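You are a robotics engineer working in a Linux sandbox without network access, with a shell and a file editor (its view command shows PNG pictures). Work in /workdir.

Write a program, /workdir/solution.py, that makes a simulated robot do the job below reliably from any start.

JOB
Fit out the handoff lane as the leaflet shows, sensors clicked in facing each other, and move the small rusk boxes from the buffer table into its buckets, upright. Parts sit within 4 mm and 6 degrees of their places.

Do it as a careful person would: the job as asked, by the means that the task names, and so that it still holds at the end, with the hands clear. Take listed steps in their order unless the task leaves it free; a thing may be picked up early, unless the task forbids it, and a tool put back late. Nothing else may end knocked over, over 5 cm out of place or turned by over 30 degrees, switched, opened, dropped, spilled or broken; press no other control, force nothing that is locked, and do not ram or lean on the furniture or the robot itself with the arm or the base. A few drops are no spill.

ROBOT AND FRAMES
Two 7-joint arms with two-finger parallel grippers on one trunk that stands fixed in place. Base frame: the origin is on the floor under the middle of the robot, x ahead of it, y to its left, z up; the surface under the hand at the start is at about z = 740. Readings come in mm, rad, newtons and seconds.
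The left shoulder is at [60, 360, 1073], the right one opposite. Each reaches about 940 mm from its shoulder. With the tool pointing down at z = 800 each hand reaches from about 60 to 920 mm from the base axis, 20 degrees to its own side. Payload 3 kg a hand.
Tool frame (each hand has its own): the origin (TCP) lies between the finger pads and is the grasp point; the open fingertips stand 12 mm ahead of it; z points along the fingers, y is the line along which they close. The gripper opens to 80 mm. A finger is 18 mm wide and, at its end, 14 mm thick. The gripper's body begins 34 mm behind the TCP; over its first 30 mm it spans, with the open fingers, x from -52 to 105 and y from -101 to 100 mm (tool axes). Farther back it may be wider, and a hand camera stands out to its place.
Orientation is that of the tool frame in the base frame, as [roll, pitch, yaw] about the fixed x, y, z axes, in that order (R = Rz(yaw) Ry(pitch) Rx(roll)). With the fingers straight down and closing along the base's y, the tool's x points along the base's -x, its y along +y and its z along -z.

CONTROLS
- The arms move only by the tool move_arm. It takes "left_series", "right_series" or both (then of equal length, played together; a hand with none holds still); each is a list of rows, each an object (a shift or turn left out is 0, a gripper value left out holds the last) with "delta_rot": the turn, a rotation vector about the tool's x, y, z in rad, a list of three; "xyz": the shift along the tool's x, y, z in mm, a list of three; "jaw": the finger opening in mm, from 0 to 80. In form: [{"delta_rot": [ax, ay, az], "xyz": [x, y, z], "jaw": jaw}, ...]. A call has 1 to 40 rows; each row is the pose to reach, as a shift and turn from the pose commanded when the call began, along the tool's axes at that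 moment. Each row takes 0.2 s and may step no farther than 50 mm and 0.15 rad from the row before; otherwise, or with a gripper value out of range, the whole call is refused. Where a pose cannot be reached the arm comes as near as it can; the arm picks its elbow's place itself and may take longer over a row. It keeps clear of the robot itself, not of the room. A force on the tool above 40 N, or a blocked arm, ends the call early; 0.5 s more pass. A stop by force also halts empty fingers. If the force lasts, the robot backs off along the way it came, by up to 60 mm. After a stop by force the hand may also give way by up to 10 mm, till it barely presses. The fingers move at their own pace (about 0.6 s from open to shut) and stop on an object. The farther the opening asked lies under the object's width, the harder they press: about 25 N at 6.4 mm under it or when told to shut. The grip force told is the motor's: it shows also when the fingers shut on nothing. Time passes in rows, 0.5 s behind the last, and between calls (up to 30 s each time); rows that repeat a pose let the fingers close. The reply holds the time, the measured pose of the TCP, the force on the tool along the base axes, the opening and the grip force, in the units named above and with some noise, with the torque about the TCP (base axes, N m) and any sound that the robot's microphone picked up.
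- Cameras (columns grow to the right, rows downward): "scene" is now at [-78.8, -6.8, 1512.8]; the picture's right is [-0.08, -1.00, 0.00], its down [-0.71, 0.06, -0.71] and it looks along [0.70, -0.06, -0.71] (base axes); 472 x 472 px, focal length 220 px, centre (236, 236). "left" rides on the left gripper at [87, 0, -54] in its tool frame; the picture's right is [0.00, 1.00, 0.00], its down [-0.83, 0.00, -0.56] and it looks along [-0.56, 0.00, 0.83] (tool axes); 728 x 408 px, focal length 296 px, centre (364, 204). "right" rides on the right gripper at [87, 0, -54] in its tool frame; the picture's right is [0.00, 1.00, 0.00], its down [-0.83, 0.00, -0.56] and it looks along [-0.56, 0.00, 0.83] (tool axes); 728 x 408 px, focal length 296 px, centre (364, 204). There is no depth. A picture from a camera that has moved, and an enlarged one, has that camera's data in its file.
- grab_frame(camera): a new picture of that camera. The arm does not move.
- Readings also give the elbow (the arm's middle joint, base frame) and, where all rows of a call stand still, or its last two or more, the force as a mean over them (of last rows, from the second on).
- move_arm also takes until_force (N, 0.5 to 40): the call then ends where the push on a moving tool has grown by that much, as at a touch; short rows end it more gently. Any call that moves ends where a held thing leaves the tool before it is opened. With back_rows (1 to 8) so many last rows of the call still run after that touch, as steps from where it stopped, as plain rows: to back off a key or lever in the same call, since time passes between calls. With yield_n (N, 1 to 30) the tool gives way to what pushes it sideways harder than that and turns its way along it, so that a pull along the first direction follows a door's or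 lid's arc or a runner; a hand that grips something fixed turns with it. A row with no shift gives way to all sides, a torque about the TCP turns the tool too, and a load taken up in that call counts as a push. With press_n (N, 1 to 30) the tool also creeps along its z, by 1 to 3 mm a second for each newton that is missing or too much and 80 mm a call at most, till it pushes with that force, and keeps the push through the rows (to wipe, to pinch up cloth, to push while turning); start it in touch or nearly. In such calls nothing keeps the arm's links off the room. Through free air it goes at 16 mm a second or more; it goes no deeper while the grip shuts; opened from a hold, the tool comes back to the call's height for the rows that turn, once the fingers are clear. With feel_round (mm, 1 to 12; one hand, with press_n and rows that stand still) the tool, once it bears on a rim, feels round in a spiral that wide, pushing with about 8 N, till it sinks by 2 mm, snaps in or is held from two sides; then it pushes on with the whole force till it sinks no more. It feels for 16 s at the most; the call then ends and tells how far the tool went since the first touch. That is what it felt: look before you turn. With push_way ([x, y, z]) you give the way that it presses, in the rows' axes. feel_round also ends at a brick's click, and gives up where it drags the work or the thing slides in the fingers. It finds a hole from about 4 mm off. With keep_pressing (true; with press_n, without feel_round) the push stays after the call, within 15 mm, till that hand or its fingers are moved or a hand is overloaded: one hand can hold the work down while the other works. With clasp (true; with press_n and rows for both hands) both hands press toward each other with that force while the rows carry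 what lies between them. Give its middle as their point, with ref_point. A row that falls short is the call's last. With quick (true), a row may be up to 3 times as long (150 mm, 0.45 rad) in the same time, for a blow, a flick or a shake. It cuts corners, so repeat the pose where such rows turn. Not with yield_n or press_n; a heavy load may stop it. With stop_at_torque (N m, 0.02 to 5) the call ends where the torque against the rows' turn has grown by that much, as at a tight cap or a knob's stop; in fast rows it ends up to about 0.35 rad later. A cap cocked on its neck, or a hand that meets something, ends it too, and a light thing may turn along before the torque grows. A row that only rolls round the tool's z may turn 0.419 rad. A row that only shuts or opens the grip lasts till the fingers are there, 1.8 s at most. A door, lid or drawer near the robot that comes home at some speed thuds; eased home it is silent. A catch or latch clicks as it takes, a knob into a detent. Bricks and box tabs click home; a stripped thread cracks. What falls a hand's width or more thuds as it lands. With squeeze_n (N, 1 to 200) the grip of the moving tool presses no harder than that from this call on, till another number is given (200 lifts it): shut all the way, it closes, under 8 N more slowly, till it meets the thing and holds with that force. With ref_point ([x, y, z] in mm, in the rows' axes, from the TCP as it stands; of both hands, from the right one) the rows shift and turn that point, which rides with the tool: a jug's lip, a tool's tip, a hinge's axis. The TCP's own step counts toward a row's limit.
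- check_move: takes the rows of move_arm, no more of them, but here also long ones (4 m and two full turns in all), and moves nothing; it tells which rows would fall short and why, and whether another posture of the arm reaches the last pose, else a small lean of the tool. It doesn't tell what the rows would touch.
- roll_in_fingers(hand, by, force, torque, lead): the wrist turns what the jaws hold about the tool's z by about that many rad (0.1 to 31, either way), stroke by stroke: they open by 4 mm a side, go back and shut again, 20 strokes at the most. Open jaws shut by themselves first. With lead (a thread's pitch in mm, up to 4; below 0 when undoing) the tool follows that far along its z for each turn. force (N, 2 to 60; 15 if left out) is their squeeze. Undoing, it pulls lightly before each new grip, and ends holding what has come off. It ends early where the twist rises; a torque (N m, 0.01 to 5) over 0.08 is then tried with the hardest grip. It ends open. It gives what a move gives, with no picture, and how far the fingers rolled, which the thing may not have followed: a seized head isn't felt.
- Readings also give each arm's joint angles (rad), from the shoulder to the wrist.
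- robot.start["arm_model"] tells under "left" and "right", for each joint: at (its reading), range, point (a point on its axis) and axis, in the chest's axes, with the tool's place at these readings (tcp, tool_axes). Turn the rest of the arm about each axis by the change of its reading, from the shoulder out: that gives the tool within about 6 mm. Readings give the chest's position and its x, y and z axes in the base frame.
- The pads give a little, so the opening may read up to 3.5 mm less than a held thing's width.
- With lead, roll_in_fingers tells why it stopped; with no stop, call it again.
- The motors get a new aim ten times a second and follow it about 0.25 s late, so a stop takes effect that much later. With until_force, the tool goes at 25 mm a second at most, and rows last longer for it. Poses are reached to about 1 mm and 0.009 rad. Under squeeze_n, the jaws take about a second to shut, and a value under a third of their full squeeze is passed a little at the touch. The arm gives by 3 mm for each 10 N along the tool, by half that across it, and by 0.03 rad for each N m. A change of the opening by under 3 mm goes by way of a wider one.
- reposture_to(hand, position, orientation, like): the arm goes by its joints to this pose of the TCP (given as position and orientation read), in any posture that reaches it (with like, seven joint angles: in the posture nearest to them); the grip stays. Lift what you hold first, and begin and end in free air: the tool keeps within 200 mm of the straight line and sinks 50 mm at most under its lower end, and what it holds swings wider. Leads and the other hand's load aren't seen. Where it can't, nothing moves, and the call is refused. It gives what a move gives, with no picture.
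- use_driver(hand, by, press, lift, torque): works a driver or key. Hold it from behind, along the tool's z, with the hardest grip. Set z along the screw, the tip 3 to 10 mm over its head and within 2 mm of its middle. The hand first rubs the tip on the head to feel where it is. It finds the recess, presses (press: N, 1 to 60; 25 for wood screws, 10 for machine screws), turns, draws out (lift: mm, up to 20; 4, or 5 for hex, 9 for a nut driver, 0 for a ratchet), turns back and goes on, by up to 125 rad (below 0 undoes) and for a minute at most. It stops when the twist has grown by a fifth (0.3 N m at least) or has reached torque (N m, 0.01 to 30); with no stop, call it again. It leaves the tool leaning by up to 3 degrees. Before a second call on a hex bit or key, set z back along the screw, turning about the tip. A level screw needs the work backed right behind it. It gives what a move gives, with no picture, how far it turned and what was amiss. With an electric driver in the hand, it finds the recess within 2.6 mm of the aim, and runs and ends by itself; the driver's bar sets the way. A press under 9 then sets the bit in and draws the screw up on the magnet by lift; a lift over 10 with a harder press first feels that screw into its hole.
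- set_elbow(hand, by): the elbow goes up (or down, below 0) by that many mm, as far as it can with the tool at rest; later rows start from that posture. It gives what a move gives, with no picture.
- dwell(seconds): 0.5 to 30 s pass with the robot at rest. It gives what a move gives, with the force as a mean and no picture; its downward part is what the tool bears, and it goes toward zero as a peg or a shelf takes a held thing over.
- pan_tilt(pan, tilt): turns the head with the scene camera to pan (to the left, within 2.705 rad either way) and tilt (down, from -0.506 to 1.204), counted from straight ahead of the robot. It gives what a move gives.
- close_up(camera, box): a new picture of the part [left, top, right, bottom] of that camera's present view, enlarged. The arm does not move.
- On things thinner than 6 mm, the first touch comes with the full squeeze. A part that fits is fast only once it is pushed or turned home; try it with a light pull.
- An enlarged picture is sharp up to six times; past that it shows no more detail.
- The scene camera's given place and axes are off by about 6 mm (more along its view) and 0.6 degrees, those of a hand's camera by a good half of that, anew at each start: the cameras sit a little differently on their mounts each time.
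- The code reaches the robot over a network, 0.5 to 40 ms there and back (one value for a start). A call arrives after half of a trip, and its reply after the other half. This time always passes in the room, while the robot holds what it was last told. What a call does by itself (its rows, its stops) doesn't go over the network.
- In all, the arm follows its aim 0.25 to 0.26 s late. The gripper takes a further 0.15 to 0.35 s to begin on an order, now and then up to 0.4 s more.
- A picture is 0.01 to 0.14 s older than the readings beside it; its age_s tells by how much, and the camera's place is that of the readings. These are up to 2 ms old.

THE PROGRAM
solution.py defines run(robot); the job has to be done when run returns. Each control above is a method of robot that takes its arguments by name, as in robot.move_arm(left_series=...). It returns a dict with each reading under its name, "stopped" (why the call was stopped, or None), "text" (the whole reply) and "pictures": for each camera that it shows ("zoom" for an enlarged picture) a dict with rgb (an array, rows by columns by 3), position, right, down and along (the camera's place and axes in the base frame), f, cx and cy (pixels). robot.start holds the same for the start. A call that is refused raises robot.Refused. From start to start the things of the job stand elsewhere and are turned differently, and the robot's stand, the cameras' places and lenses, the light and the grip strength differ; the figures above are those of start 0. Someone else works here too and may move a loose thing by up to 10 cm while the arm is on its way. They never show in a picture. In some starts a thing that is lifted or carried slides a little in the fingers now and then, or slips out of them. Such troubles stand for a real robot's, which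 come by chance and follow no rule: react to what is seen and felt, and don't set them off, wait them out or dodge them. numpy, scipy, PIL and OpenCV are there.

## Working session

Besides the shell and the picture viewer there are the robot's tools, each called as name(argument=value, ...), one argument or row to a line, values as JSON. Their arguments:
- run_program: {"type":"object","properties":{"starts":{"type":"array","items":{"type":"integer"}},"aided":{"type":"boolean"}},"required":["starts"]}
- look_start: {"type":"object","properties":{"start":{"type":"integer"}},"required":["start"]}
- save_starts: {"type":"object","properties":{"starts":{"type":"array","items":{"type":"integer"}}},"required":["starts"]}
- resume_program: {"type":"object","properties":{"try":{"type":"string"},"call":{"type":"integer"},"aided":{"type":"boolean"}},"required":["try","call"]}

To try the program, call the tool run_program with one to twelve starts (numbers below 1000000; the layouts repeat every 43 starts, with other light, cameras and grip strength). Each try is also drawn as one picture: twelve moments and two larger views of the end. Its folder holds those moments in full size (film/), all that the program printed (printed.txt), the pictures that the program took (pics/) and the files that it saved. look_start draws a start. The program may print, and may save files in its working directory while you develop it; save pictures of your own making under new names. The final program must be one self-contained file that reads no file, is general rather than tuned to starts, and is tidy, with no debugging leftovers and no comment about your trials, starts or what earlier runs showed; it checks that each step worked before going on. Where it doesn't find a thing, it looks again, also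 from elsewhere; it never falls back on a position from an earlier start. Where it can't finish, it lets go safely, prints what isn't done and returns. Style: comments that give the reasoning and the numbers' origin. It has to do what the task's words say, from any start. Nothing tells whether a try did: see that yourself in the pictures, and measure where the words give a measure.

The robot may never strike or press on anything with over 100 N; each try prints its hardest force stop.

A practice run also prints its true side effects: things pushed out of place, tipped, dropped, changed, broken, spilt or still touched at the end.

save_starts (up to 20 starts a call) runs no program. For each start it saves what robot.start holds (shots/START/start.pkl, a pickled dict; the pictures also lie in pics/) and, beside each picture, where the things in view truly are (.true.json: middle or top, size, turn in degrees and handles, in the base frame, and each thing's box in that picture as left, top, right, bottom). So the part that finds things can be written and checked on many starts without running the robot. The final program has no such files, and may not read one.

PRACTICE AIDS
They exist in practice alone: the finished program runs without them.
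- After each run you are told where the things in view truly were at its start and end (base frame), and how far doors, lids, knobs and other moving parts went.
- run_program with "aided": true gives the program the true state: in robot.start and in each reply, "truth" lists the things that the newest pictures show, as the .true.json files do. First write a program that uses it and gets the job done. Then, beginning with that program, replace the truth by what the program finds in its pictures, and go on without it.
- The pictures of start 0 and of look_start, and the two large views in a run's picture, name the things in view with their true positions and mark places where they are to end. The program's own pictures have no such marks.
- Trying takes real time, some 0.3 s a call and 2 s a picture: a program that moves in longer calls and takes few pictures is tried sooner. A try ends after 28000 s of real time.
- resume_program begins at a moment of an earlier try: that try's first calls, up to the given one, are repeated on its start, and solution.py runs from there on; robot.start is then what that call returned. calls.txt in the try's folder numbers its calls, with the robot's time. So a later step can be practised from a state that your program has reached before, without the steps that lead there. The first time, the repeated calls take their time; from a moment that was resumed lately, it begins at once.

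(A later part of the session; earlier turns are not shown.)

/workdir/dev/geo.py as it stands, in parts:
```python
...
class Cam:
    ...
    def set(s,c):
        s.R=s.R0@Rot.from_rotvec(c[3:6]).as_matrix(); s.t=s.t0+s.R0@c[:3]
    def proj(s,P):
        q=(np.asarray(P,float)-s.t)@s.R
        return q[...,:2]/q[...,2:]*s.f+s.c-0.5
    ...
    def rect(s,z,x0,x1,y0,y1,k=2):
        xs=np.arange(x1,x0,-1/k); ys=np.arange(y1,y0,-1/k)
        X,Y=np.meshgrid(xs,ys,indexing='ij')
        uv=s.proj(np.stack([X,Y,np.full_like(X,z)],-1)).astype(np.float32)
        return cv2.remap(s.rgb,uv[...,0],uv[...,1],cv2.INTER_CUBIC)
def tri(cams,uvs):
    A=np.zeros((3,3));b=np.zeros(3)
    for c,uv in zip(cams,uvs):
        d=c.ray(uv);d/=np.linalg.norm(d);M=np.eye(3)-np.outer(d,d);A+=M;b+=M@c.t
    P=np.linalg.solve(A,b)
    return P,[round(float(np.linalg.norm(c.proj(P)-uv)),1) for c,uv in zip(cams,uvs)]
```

View /tmp/m1.png

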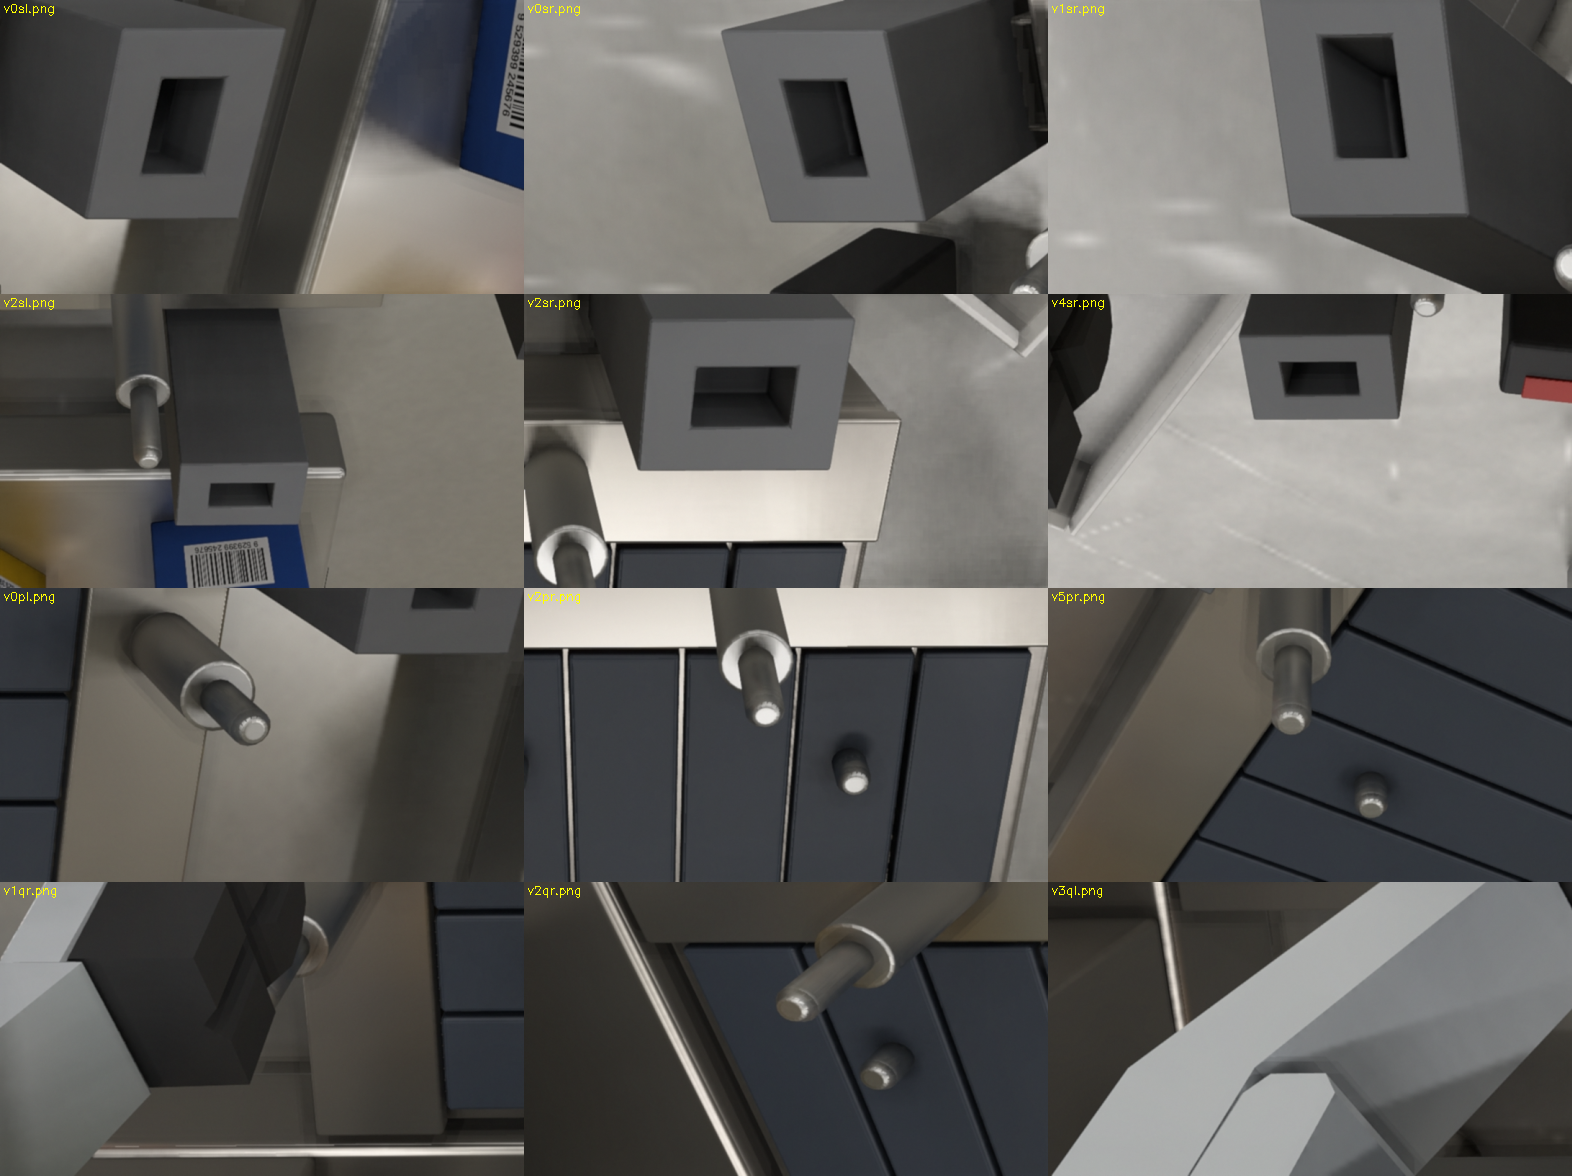

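View /tmp/m2.png

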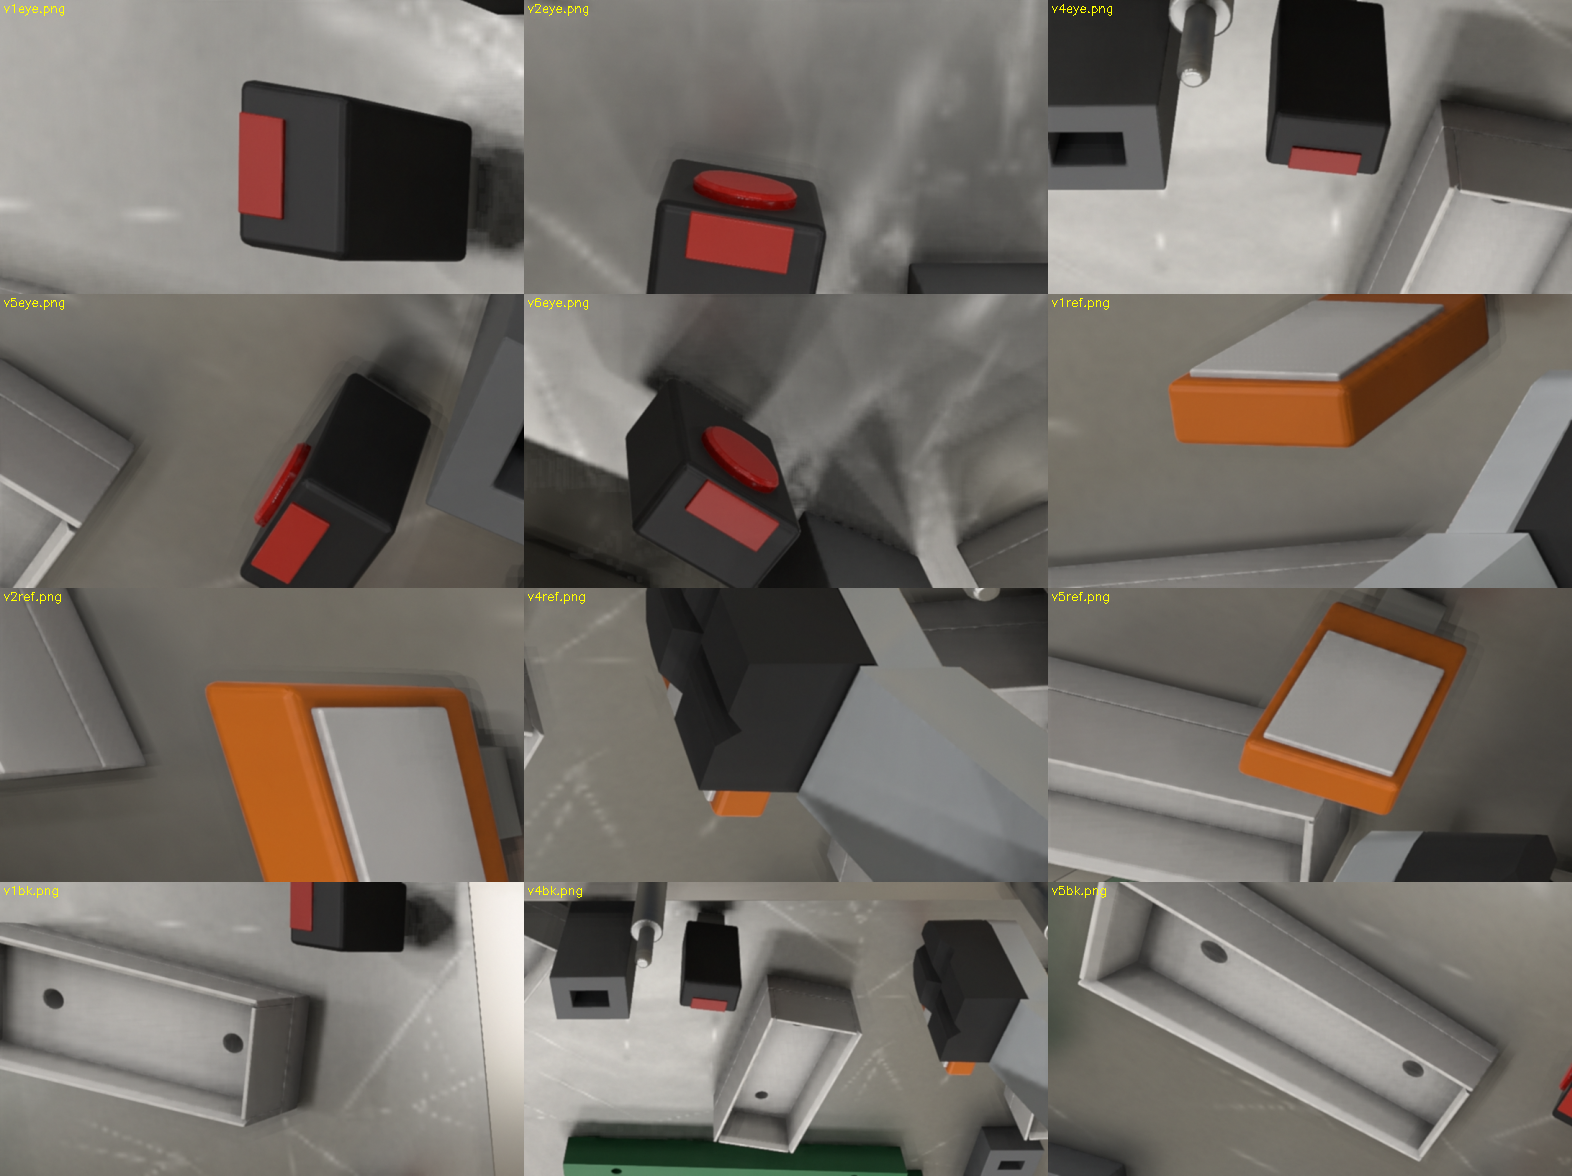

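View /tmp/m3.png

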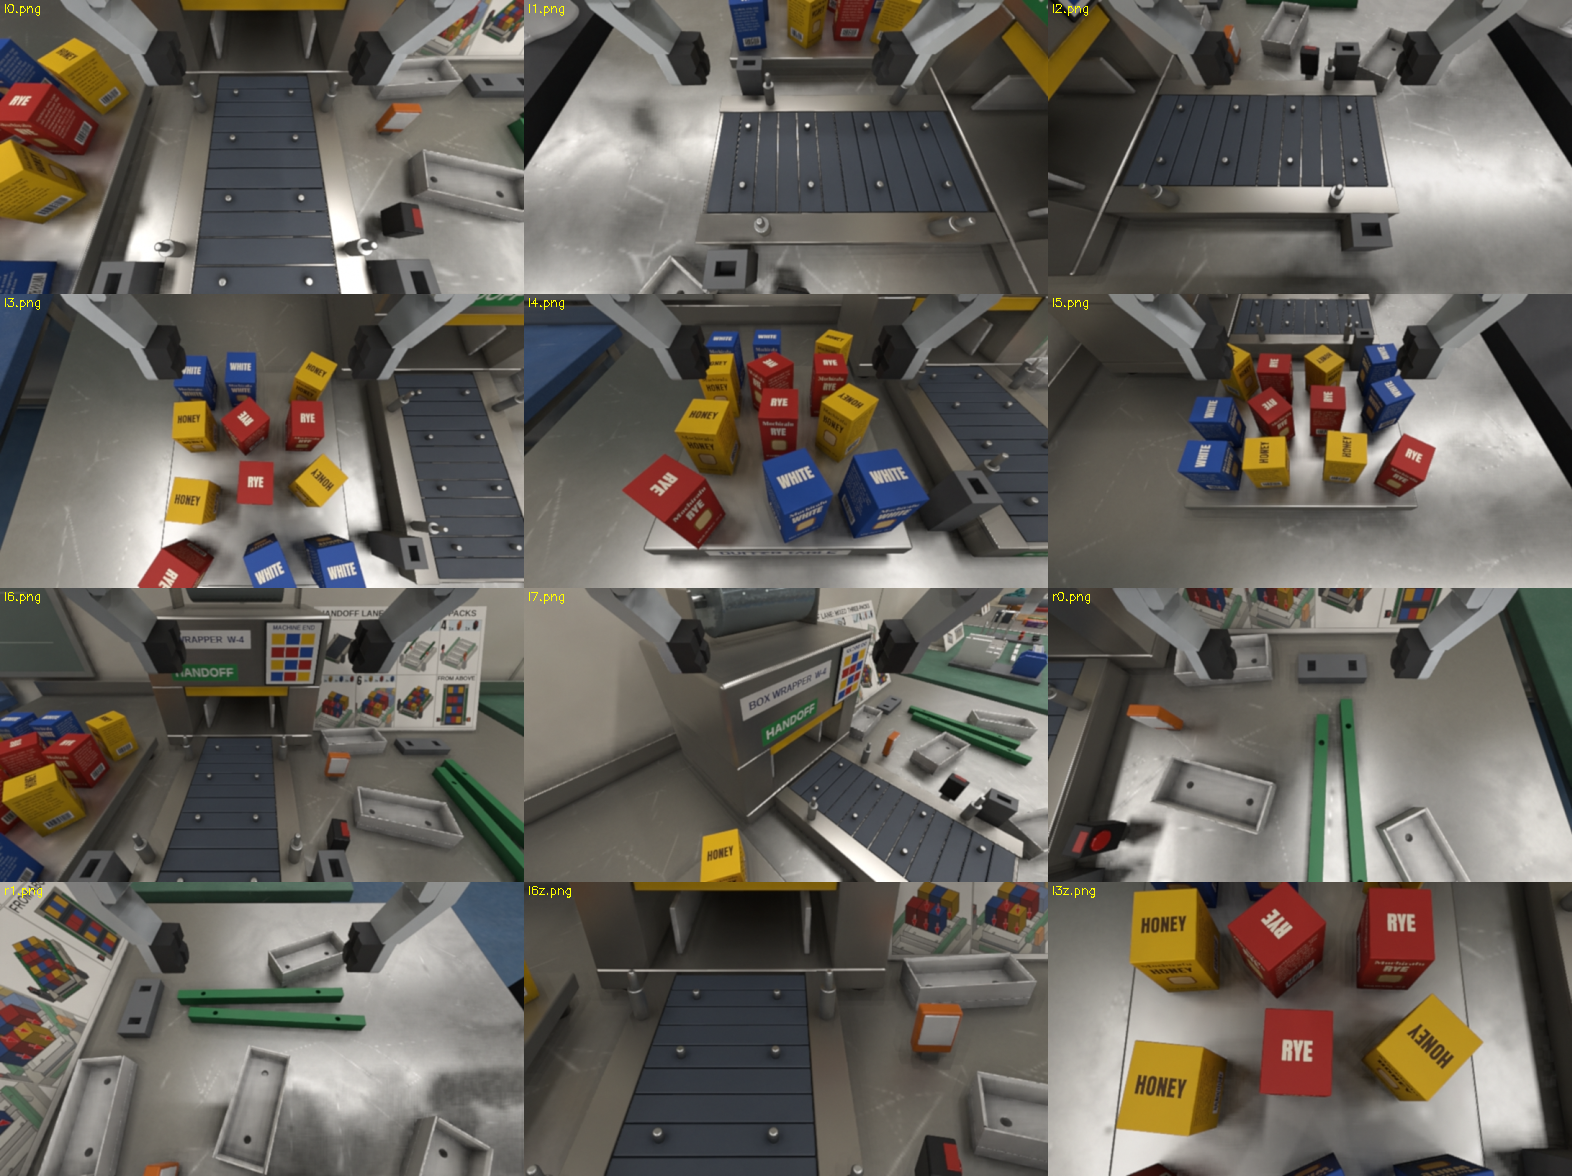

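```bash
cd /workdir; python3 - <<'EOF'
import sys,glob; sys.path.insert(0,'dev')
from geo import *
ims=[]
for i in range(12):
    s=pickle.load(open(f'shots/{i}/start.pkl','rb'))
    c=Cam(s['pictures']['scene'])
    im=c.rect(780,400,1000,-250,350,1).copy()
    f=cv2.GaussianBlur(im.astype(np.float32),(0,0),3)
    m=((f[...,2]-f[...,0])/(f.sum(2)+1)>0.03)&((f[...,2]-f[...,0])/(f.sum(2)+1)<0.2)&(f.mean(2)<100)
    m=cv2.morphologyEx(m.astype(np.uint8),cv2.MORPH_CLOSE,np.ones((15,15)))
    m=cv2.morphologyEx(m,cv2.MORPH_OPEN,np.ones((41,41)))
    cs,_=cv2.findContours(m,cv2.RETR_EXTERNAL,cv2.CHAIN_APPROX_NONE)
    if cs:
        r=cv2.minAreaRect(max(cs,key=cv2.contourArea)); print(i,round(1000-r[0][1]),round(350-r[0][0]),np.round(r[1]),round(r[2],1))
    for x in range(400,1001,100): cv2.line(im,(0,1000-x),(600,1000-x),(255,255,0),1)
    cv2.line(im,(350,0),(350,600),(255,255,0),1)
    ims.append(cv2.resize(im[...,::-1],None,fx=.65,fy=.65,interpolation=cv2.INTER_AREA))
cv2.imwrite('/tmp/m1.png',np.vstack([np.hstack(ims[i:i+4]) for i in range(0,12,4)]))
EOF
```

```text
0 636 6 [341. 135.] 90.0
1 642 83 [277. 120.] 90.0
2 765 -48 [ 96. 117.] 90.0
3 664 48 [309. 128.] 90.0
4 756 4 [175. 120.] 90.0
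5 724 42 [317. 137.] 90.0
6 645 -1 [119. 289.] 0.3
7 872 94 [60. 51.] 90.0
8 658 -17 [309. 132.] 90.0
9 668 12 [295. 124.] 90.0
10 804 -80 [55. 43.] 90.0
11 752 -89 [102. 169.] 0.0
```

View /tmp/m1.png

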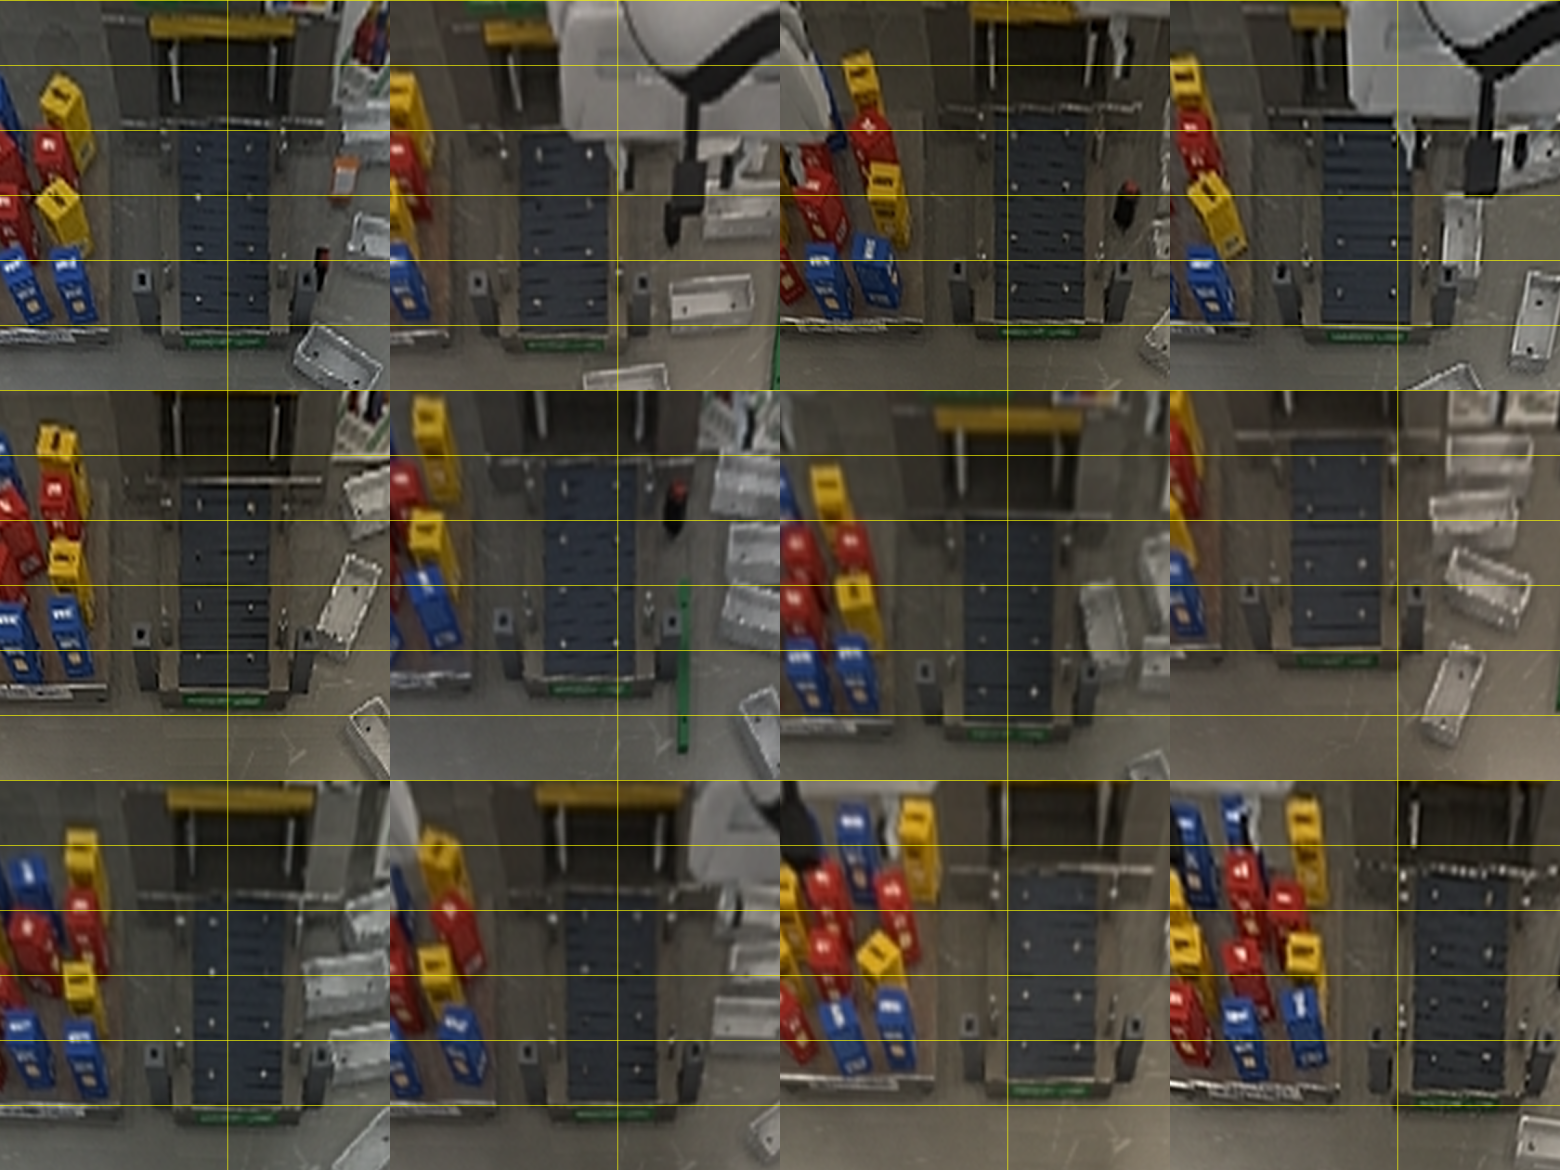

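```bash
cd /workdir; cat >> dev/geo.py <<'EOF'
from scipy.ndimage import map_coordinates, gaussian_filter1d
def seg(A,B,n=8,m=0.12):
    A=np.array(A,float);B=np.array(B,float);t=np.linspace(m,1-m,n)[:,None]
    return np.stack([A+(B-A)*t,np.tile((B-A)/np.linalg.norm(B-A),(n,1))],1)
def rectm(cx,cy,z,a,b,yaw=0,n=8,m=0.15):
    c,s=np.cos(yaw),np.sin(yaw)
    C=[(cx+c*x-s*y,cy+s*x+c*y,z) for x,y in((a/2,b/2),(-a/2,b/2),(-a/2,-b/2),(a/2,-b/2))]
    return np.concatenate([seg(C[i],C[(i+1)%4],n,m) for i in range(4)])
def circ(cx,cy,z,r,n=16):
    a=np.arange(n)*2*np.pi/n
    return np.stack([np.c_[cx+r*np.cos(a),cy+r*np.sin(a),np.full(n,z)],np.c_[-np.sin(a),np.cos(a),0*a]],1)
def hits(c,E,reach,sig=1.0):
    if not hasattr(c,'g'): c.g=cv2.GaussianBlur(c.rgb.astype(np.float32),(0,0),0.7)
    uv=c.proj(E[:,0]); t=c.proj(E[:,0]+E[:,1]*0.1)-uv; t/=np.linalg.norm(t,axis=1,keepdims=True)
    n=np.c_[-t[:,1],t[:,0]]; z=(E[:,0]-c.t)@c.R[:,2]; mm=z/c.f
    r=np.maximum(reach/mm,2.0); K=25
    s=np.linspace(-1,1,2*K+1)[None]*(r[:,None]+2)
    pr=0
    for o in(-1.5,0,1.5):
        q=uv[:,None]+n[:,None]*s[...,None]+t[:,None]*o
        pr=pr+cv2.remap(c.g,q[...,0].astype(np.float32),q[...,1].astype(np.float32),cv2.INTER_CUBIC)/3
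    g=np.linalg.norm(gaussian_filter1d(pr,1.2,axis=1,order=1),axis=2)/(s[:,1:2]-s[:,:1])
    w=g*np.exp(-0.5*(s/r[:,None])**2)
    k=np.clip(w.argmax(1),1,2*K-1); i=np.arange(len(k))
    a,b,d=g[i,k-1],g[i,k],g[i,k+1]
    off=np.clip(0.5*(a-d)/np.minimum(a-2*b+d,-1e-6),-1,1)
    sp=s[i,k]+off*(s[:,1]-s[:,0])
    H,W=c.rgb.shape[:2]
    ok=(z>20)&(uv[:,0]>r+3)&(uv[:,0]<W-r-3)&(uv[:,1]>r+3)&(uv[:,1]<H-r-3)&(b>2.5)&(k>1)&(k<2*K-1)
    return uv+n*sp[:,None],n,mm,ok
def fit(cams,model,x0,reaches=(2,1.2,0.7,0.5),setc=None,verbose=True,prior=None):
    x=np.array(x0,float)
    for reach in reaches:
        if setc: setc(x)
        H=[hits(c,model(x,c),reach) for c in cams]
        def res(x):
            if setc: setc(x)
            r=[(((c.proj(model(x,c)[:,0])-h[0])*h[1]).sum(1)*h[2])[h[3]] for c,h in zip(cams,H)]
            return np.concatenate(r+[(x-x0)*(1e-3 if prior is None else prior)])
        r=least_squares(res,x,loss='cauchy',f_scale=reach/4,x_scale='jac'); x=r.x
    e=res(x)
    if verbose: print('n',len(e),'med',np.median(abs(e)).round(3),'inl',(abs(e)<0.25).mean().round(2))
    return x
def draw(c,E,col=(0,255,0),im=None):
    im=c.rgb[...,::-1].copy() if im is None else im
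    for u in c.proj(E[:,0] if E.ndim==3 else E):
        if np.all(abs(u)<5000): cv2.circle(im,(int(u[0]*16),int(u[1]*16)),16,col,-1,cv2.LINE_AA,4)
    return im
def grid(ims,cols,sc=1,out='/tmp/m1.png'):
    ims=[cv2.resize(i,None,fx=sc,fy=sc,interpolation=cv2.INTER_AREA if sc<1 else cv2.INTER_CUBIC) for i in ims]
    H=max(i.shape[0] for i in ims);W=max(i.shape[1] for i in ims)
    M=np.zeros((-(-len(ims)//cols)*H,cols*W,3),np.uint8)
    for k,i in enumerate(ims): M[k//cols*H:k//cols*H+i.shape[0],k%cols*W:k%cols*W+i.shape[1]]=i
    cv2.imwrite(out,M)
EOF
cat > dev/m1.py <<'EOF'
import sys,glob; sys.path.insert(0,'dev')
from geo import *
np.set_printoptions(suppress=True,precision=3)
d='runs/006_start0/'; corr=np.load('/tmp/corr0.npy')
C=lambda n:Cam(d+n+'.pkl',corr)
k=1/0.72
def T(*a):
    P,e=tri([C(n) for n,_,_,_,_ in a],[np.array([(u-524*i)*k,(v-294*j)*k]) for n,u,v,i,j in a]); print(P.round(1),e); return P
print('socket r corners')
T(('v0sr',722,32,1,0),('v2sr',853,319,1,1),('v4sr',1254,418,2,1))
T(('v0sr',924,221,1,0),('v2sr',639,469,1,1),('v4sr',1390,335,2,1),('v1sr',1468,214,2,0))
print('hole')
T(('v0sr',781,80,1,0),('v2sr',798,367,1,1),('v1sr',1318,35,2,0))
T(('v0sr',868,177,1,0),('v2sr',692,427,1,1),('v1sr',1407,157,2,0))
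print('left')
T(('v0sl',123,29,0,0),('v2sl',305,462,0,1))
T(('v0sl',238,218,0,0),('v2sl',174,524,0,1))
print('pin pr'); T(('v2pr',765,715,1,2),('v5pr',1291,720,2,2),('v4sr',1426,307,2,1))
T(('v2pr',757,662,1,2),('v5pr',1294,658,2,2))
print('stud'); T(('v2pr',855,783,1,2),('v5pr',1372,805,2,2))
print('pin pl'); T(('v0pl',252,729,0,2),('v2sl',148,460,0,1));T(('v0pl',217,695,0,2),('v2sl',143,392,0,1))
EOF
python3 dev/m1.py
```

```text
socket r corners
[ 530.6 -134.4  818.4] [2.8, 1.1, 1.2]
[ 563.8 -106.8  818.4] [1.4, 2.1, 2.1, 2.7]
hole
[ 538.6 -126.1  818.6] [1.4, 1.0, 0.4]
[ 555.5 -115.   818.6] [2.6, 3.0, 0.8]
left
[530.5 109.8 818.8] [2.5, 1.6]
[563.7 137.5 819.1] [1.9, 1.3]
pin pr
[574.  -85.5 830.1] [1.5, 3.5, 2.8]
[573.8 -85.3 812.5] [1.2, 1.2]
stud
[562.  -80.4 852. ] [44.9, 46.3]
pin pl
[573.7  88.4 830.9] [0.8, 0.6]
[573.7  88.5 813.2] [0.4, 0.3]
```

```bash
cd /workdir; cat > dev/m2.py <<'EOF'
import sys,glob; sys.path.insert(0,'dev')
from geo import *
np.set_printoptions(suppress=True,precision=3,linewidth=200)
d='runs/006_start0/'; corr=np.load('/tmp/corr0.npy')
names=[f[len(d):-4] for f in sorted(glob.glob(d+'v*.pkl'))]
cams=[Cam(d+n+'.pkl',corr) for n in names]
N='cx cy yaw sx sy sz a b ha hb bz bw'.split()
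x0=np.r_[corr[:3],corr[3:]*200,663.3,1.5,0,-116.5,122,818.5,33,27.5,17,11,779,67]
def setc(x):
    for c in cams:c.set(np.r_[x[:3],x[3:6]/200])
def tf(E,x):
    R=Rot.from_euler('z',x[8]/200).as_matrix(); E=E@R.T; E[:,0,:2]+=x[6:8]; return E
def model(x,c):
    cx,cy,yaw,sx,sy,sz,a,b,ha,hb,bz,bw=x[6:]
    E=[rectm(sx,s*sy,sz,p,q,n=6 if c.f>1000 else 2) for s in(1,-1) for p,q in((a,b),(ha,hb))]
    return tf(np.concatenate(E),x)
x=fit(cams,model,x0,(2,1.2,0.7,0.5,0.4),setc)
print(x[:6],dict(zip(N,x[6:].round(2))))
corr=np.r_[x[:3],x[3:6]/200]; np.save('/tmp/corr1.npy',corr); np.save('/tmp/lane1.npy',x[6:9])
X=x
def model2(y,c):
    px,py,pz,pr,tz,tr=y
    return tf(np.concatenate([circ(a*px,b*py,pz,pr) for a in(1,-1) for b in(1,-1)]+[circ(a*px,b*py,tz,tr) for a in(1,-1) for b in(1,-1)]),X)
zc=[c for c in cams if c.f>1000]
y=fit(zc,model2,[90,87,813,7,830.5,2],(1,0.7,0.5)); print('pins',y)
def model3(y,c):
    return tf(np.concatenate([circ(a*y[0]+y[4],b*y[1],y[2],y[3]) for a in(-1.5,-.5,.5,1.5) for b in(1,-1)]),X)
y3=fit([c for c in cams if c.f>500],model3,[78,40,787,2.2,0],(0.8,0.6,0.5)); print('studs',y3)
grid([draw(c,model3(y3,c),im=draw(c,model2(y,c),im=draw(c,model(x,c)))) for c,n in zip(cams,names) if n in 'v0sl v0sr v2sr v4sr v0pl v2pr v5pr v2qr v1st'.split()],3,0.72)
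for c,n in zip(cams,names):
    h=hits(c,model(x,c),0.5); e=(((c.proj(model(x,c)[:,0])-h[0])*h[1]).sum(1)*h[2])[h[3]]
    if len(e)>20 and c.f>1000: print(n,len(e),np.median(abs(e)).round(2),end='; ')
EOF
python3 dev/m2.py
```

```text
n 967 med 0.081 inl 0.84
[ 1.674  2.255 -5.626 -0.668  0.623  0.864] {'cx': np.float64(663.45), 'cy': np.float64(1.51), 'yaw': np.float64(-0.33), 'sx': np.float64(-116.37), 'sy': np.float64(122.08), 'sz': np.float64(819.33), 'a': np.float64(33.5), 'b': np.float64(27.88), 'ha': np.float64(17.18), 'hb': np.float64(10.81), 'bz': np.float64(779.0), 'bw': np.float64(67.0)}
n 583 med 0.185 inl 0.64
pins [ 89.57   87.083 813.454   6.801 831.128   2.2  ]
n 485 med 0.12 inl 0.79
studs [ 78.17   40.028 787.886   2.816   0.594]
v0sl 48 0.05; v0sr 48 0.03; v1sl 42 0.04; v1sr 42 0.03; v2pl 48 0.07; v2sl 48 0.08; v2sr 48 0.06; v3pl 40 0.32; v4eye 33 0.11; v4pr 48 0.06; v4sr 48 0.06; v5pl 47 0.1; v5sl 48 0.11; v5sr 46 0.14; v6sr 46 0.05; 
```

View /tmp/m1.png

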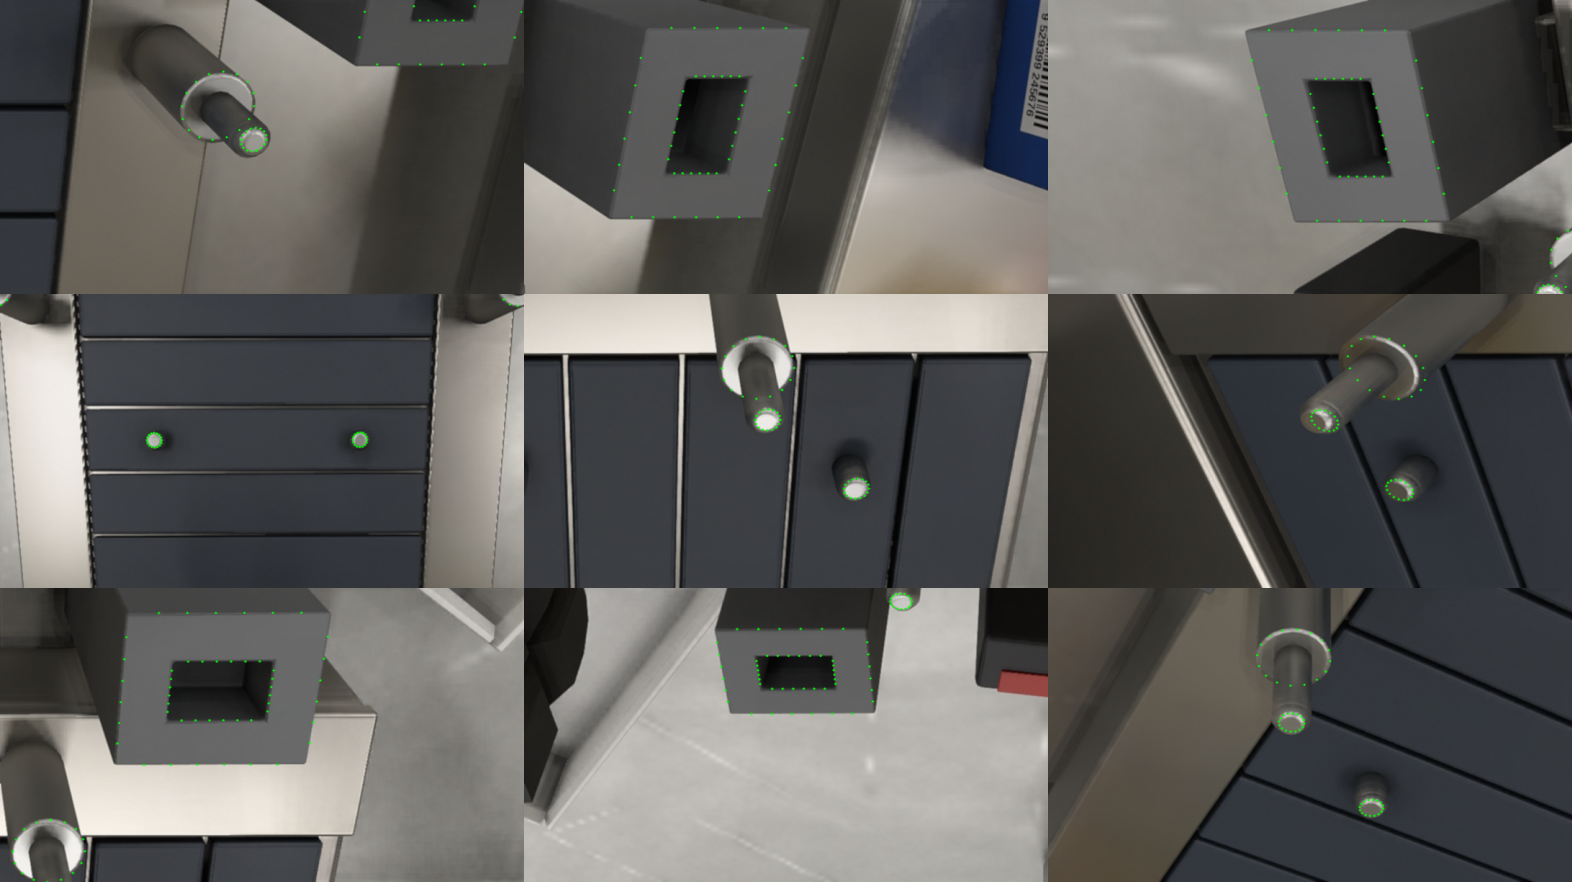

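```bash
cd /workdir; cat >> dev/geo.py <<'EOF'
def plane(c,O,U,V,u0,u1,v0,v1,k,step=10):
    "picture of the plane O+uU+vV; u to the right, v up; with labelled ticks"
    us=np.arange(u0,u1,1/k);vs=np.arange(v1,v0,-1/k)
    P=np.array(O,float)+us[None,:,None]*np.array(U,float)+vs[:,None,None]*np.array(V,float)
    uv=c.proj(P).astype(np.float32)
    im=cv2.remap(c.rgb,uv[...,0],uv[...,1],cv2.INTER_CUBIC)[...,::-1].copy()
    ov=im.copy()
    for u in np.arange(np.ceil(u0/step)*step,u1,step):
        x=int(round((u-u0)*k)); cv2.line(ov,(x,0),(x,len(vs)),(0,255,255),1); cv2.putText(im,'%d'%u,(x+1,10),0,0.33,(0,255,255),1);cv2.putText(ov,'%d'%u,(x+1,10),0,0.33,(0,255,255),1)
    for v in np.arange(np.ceil(v0/step)*step,v1,step):
        y=int(round((v1-v)*k)); cv2.line(ov,(0,y),(len(us),y),(0,255,255),1); cv2.putText(im,'%d'%v,(0,y-1),0,0.33,(0,255,255),1);cv2.putText(ov,'%d'%v,(0,y-1),0,0.33,(0,255,255),1)
    return cv2.addWeighted(im,0.75,ov,0.25,0)
EOF
cat > dev/m3.py <<'EOF'
import sys,glob; sys.path.insert(0,'dev')
from geo import *
np.set_printoptions(suppress=True,precision=3,linewidth=200)
d='runs/006_start0/'; corr=np.load('/tmp/corr1.npy')
C=lambda n,d=d:Cam(d+n+'.pkl',corr)
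cams=[C('r0'),C('r1')]+[C(n,'runs/003_start0/') for n in('a2','a3')]+[C('b0','runs/004_start0/')]
for x0 in([622,-387,-3],[645,-430,1]):
    def m(x,c):
        a=np.radians(x[2]);cs=np.array([np.cos(a),np.sin(a)])
        return np.concatenate([rectm(x[0],x[1],x[3],x[4],x[5],a,8),circ(*(x[:2]+cs*x[6]),x[3],x[8]),circ(*(x[:2]+cs*x[7]),x[3],x[8])])
    print(fit(cams,m,x0+[760,260,16,90,-90,3.5],(3,2,1,0.7)))
grid([plane(c,[0,0,760],[1,0,0],[0,1,0],480,800,-450,-360,4,20) for c in cams[:3]],1,1,'/tmp/m1.png')
cams=[C(n) for n in('v1bk','v4bk','v5bk','r0','r1','v1')]
def m(x,c):
    a=np.radians(x[2]);cs=np.array([np.cos(a),np.sin(a)])
    return np.concatenate([rectm(x[0],x[1],x[3],x[4],x[5],a,8),rectm(x[0],x[1],x[3],x[6],x[7],a,8),circ(*(x[:2]+cs*x[8]),x[9],x[10]),circ(*(x[:2]-cs*x[8]),x[9],x[10])])
x=fit(cams,m,[649,-264,75,773,130,57,125,52,40,748,4.2],(1.2,1,0.7,0.5));print(x)
grid([draw(c,m(x,c)) for c in cams[:4]],2,1,'/tmp/m2.png')
EOF
python3 dev/m3.py
```

```text
n 273 med 0.232 inl 0.52
[ 621.202 -385.53    -3.29   759.655  259.228   16.375   89.623  -89.932    3.148]
n 218 med 0.194 inl 0.59
[ 643.686 -428.286    1.048  759.199  259.43    16.102   90.026  -89.772    3.126]
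n 541 med 0.269 inl 0.48
[ 648.55  -263.227   75.123  772.265  129.31    55.247  126.257   55.27    40.239  749.93     4.157]
```

View /tmp/m1.png

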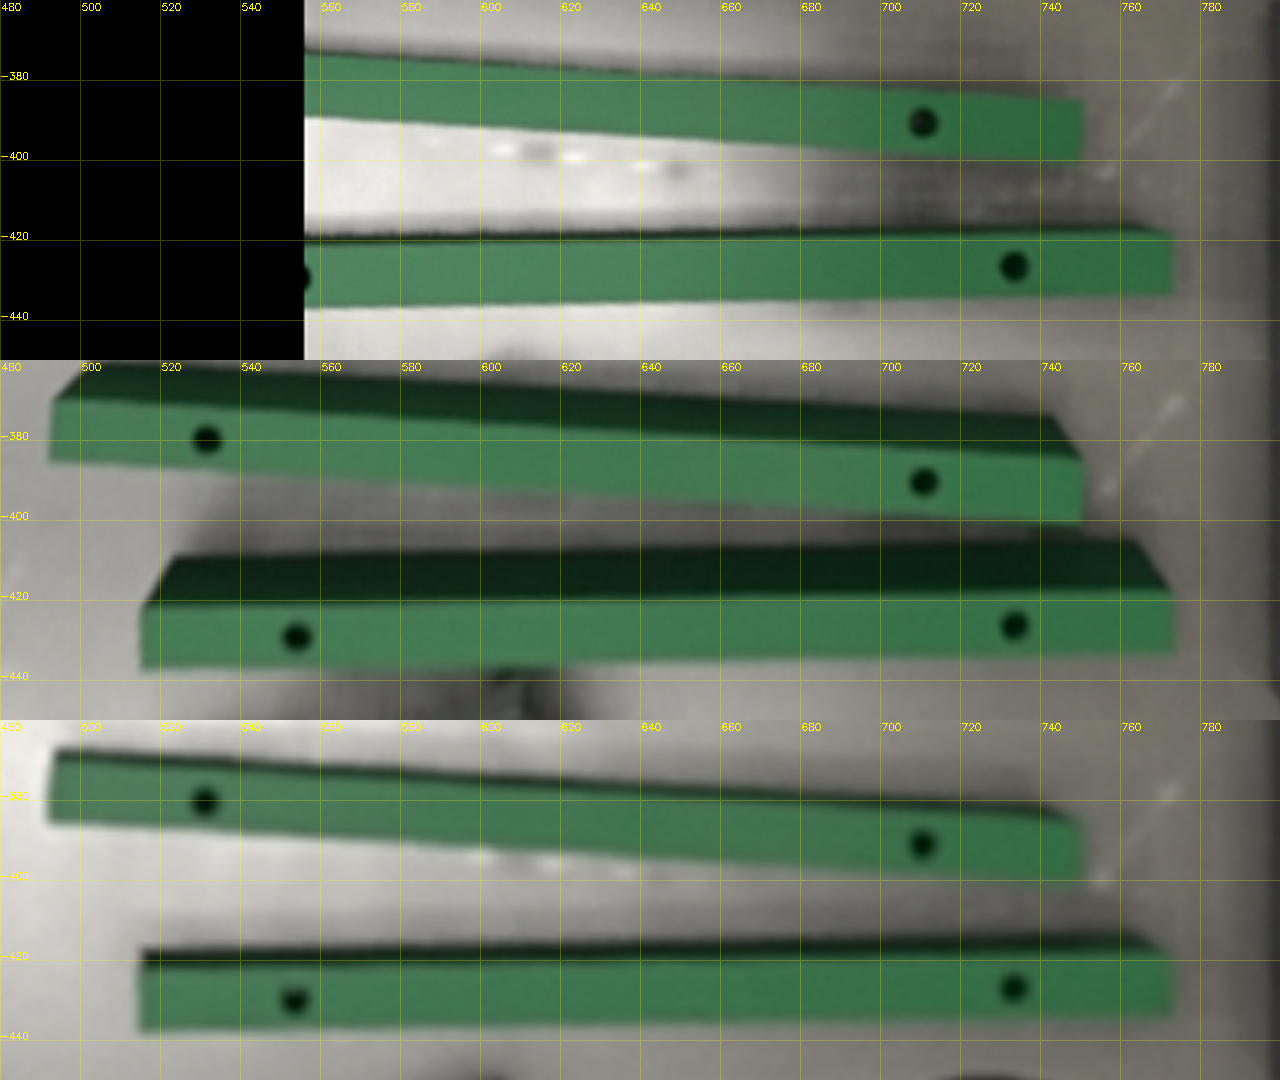

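View /tmp/m2.png

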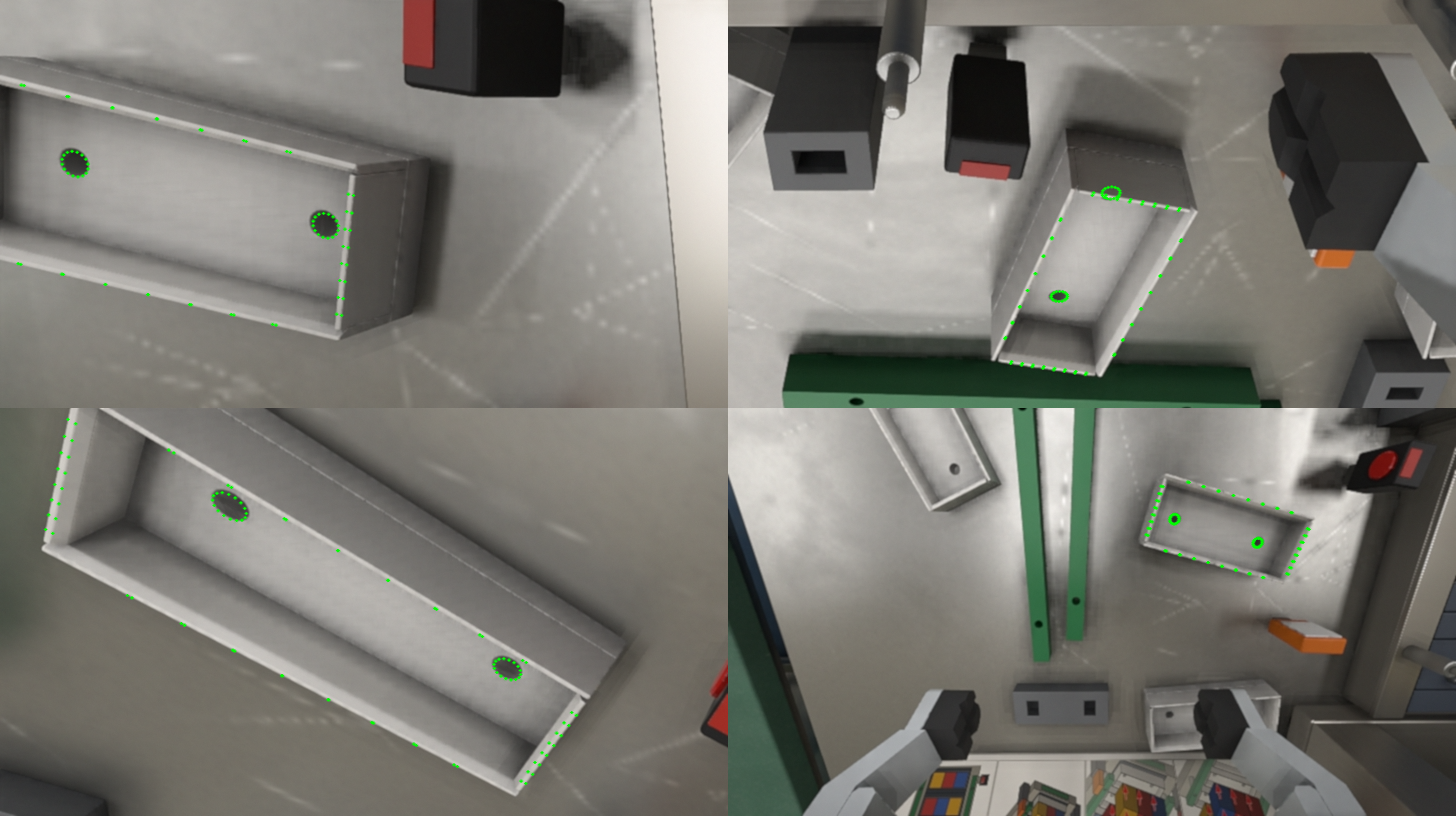

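```bash
cd /workdir; cat > dev/m4.py <<'EOF'
import sys,glob; sys.path.insert(0,'dev')
from geo import *
np.set_printoptions(suppress=True,precision=2,linewidth=200)
corr=np.load('/tmp/corr1.npy')
def C(n,d='runs/006_start0/'):
    c=Cam(d+n+'.pkl'); c.t0=c.t0-[-0.7,1.2,-1.1]; c.set(corr); return c
L=np.array([664.7,0.3,0])
d5='runs/005_start0/'
grid([plane(c,L+[x,0,0],[0,-1,0],[0,0,1],-180,200,730,1100,1.9,20) for x in(155,) for c in(C('v8',d5),C('v7',d5),C('v3',d5),C('v8z',d5))],2,1,'/tmp/m1.png')
grid([plane(c,L+[0,0,780],[1,0,0],[0,1,0],-170,170,-110,110,2.3,10) for c in(C('v1'),C('v2'),C('v4'),C('v3'))],2,1,'/tmp/m2.png')
EOF
python3 dev/m4.py
```

```text
(no output)
```

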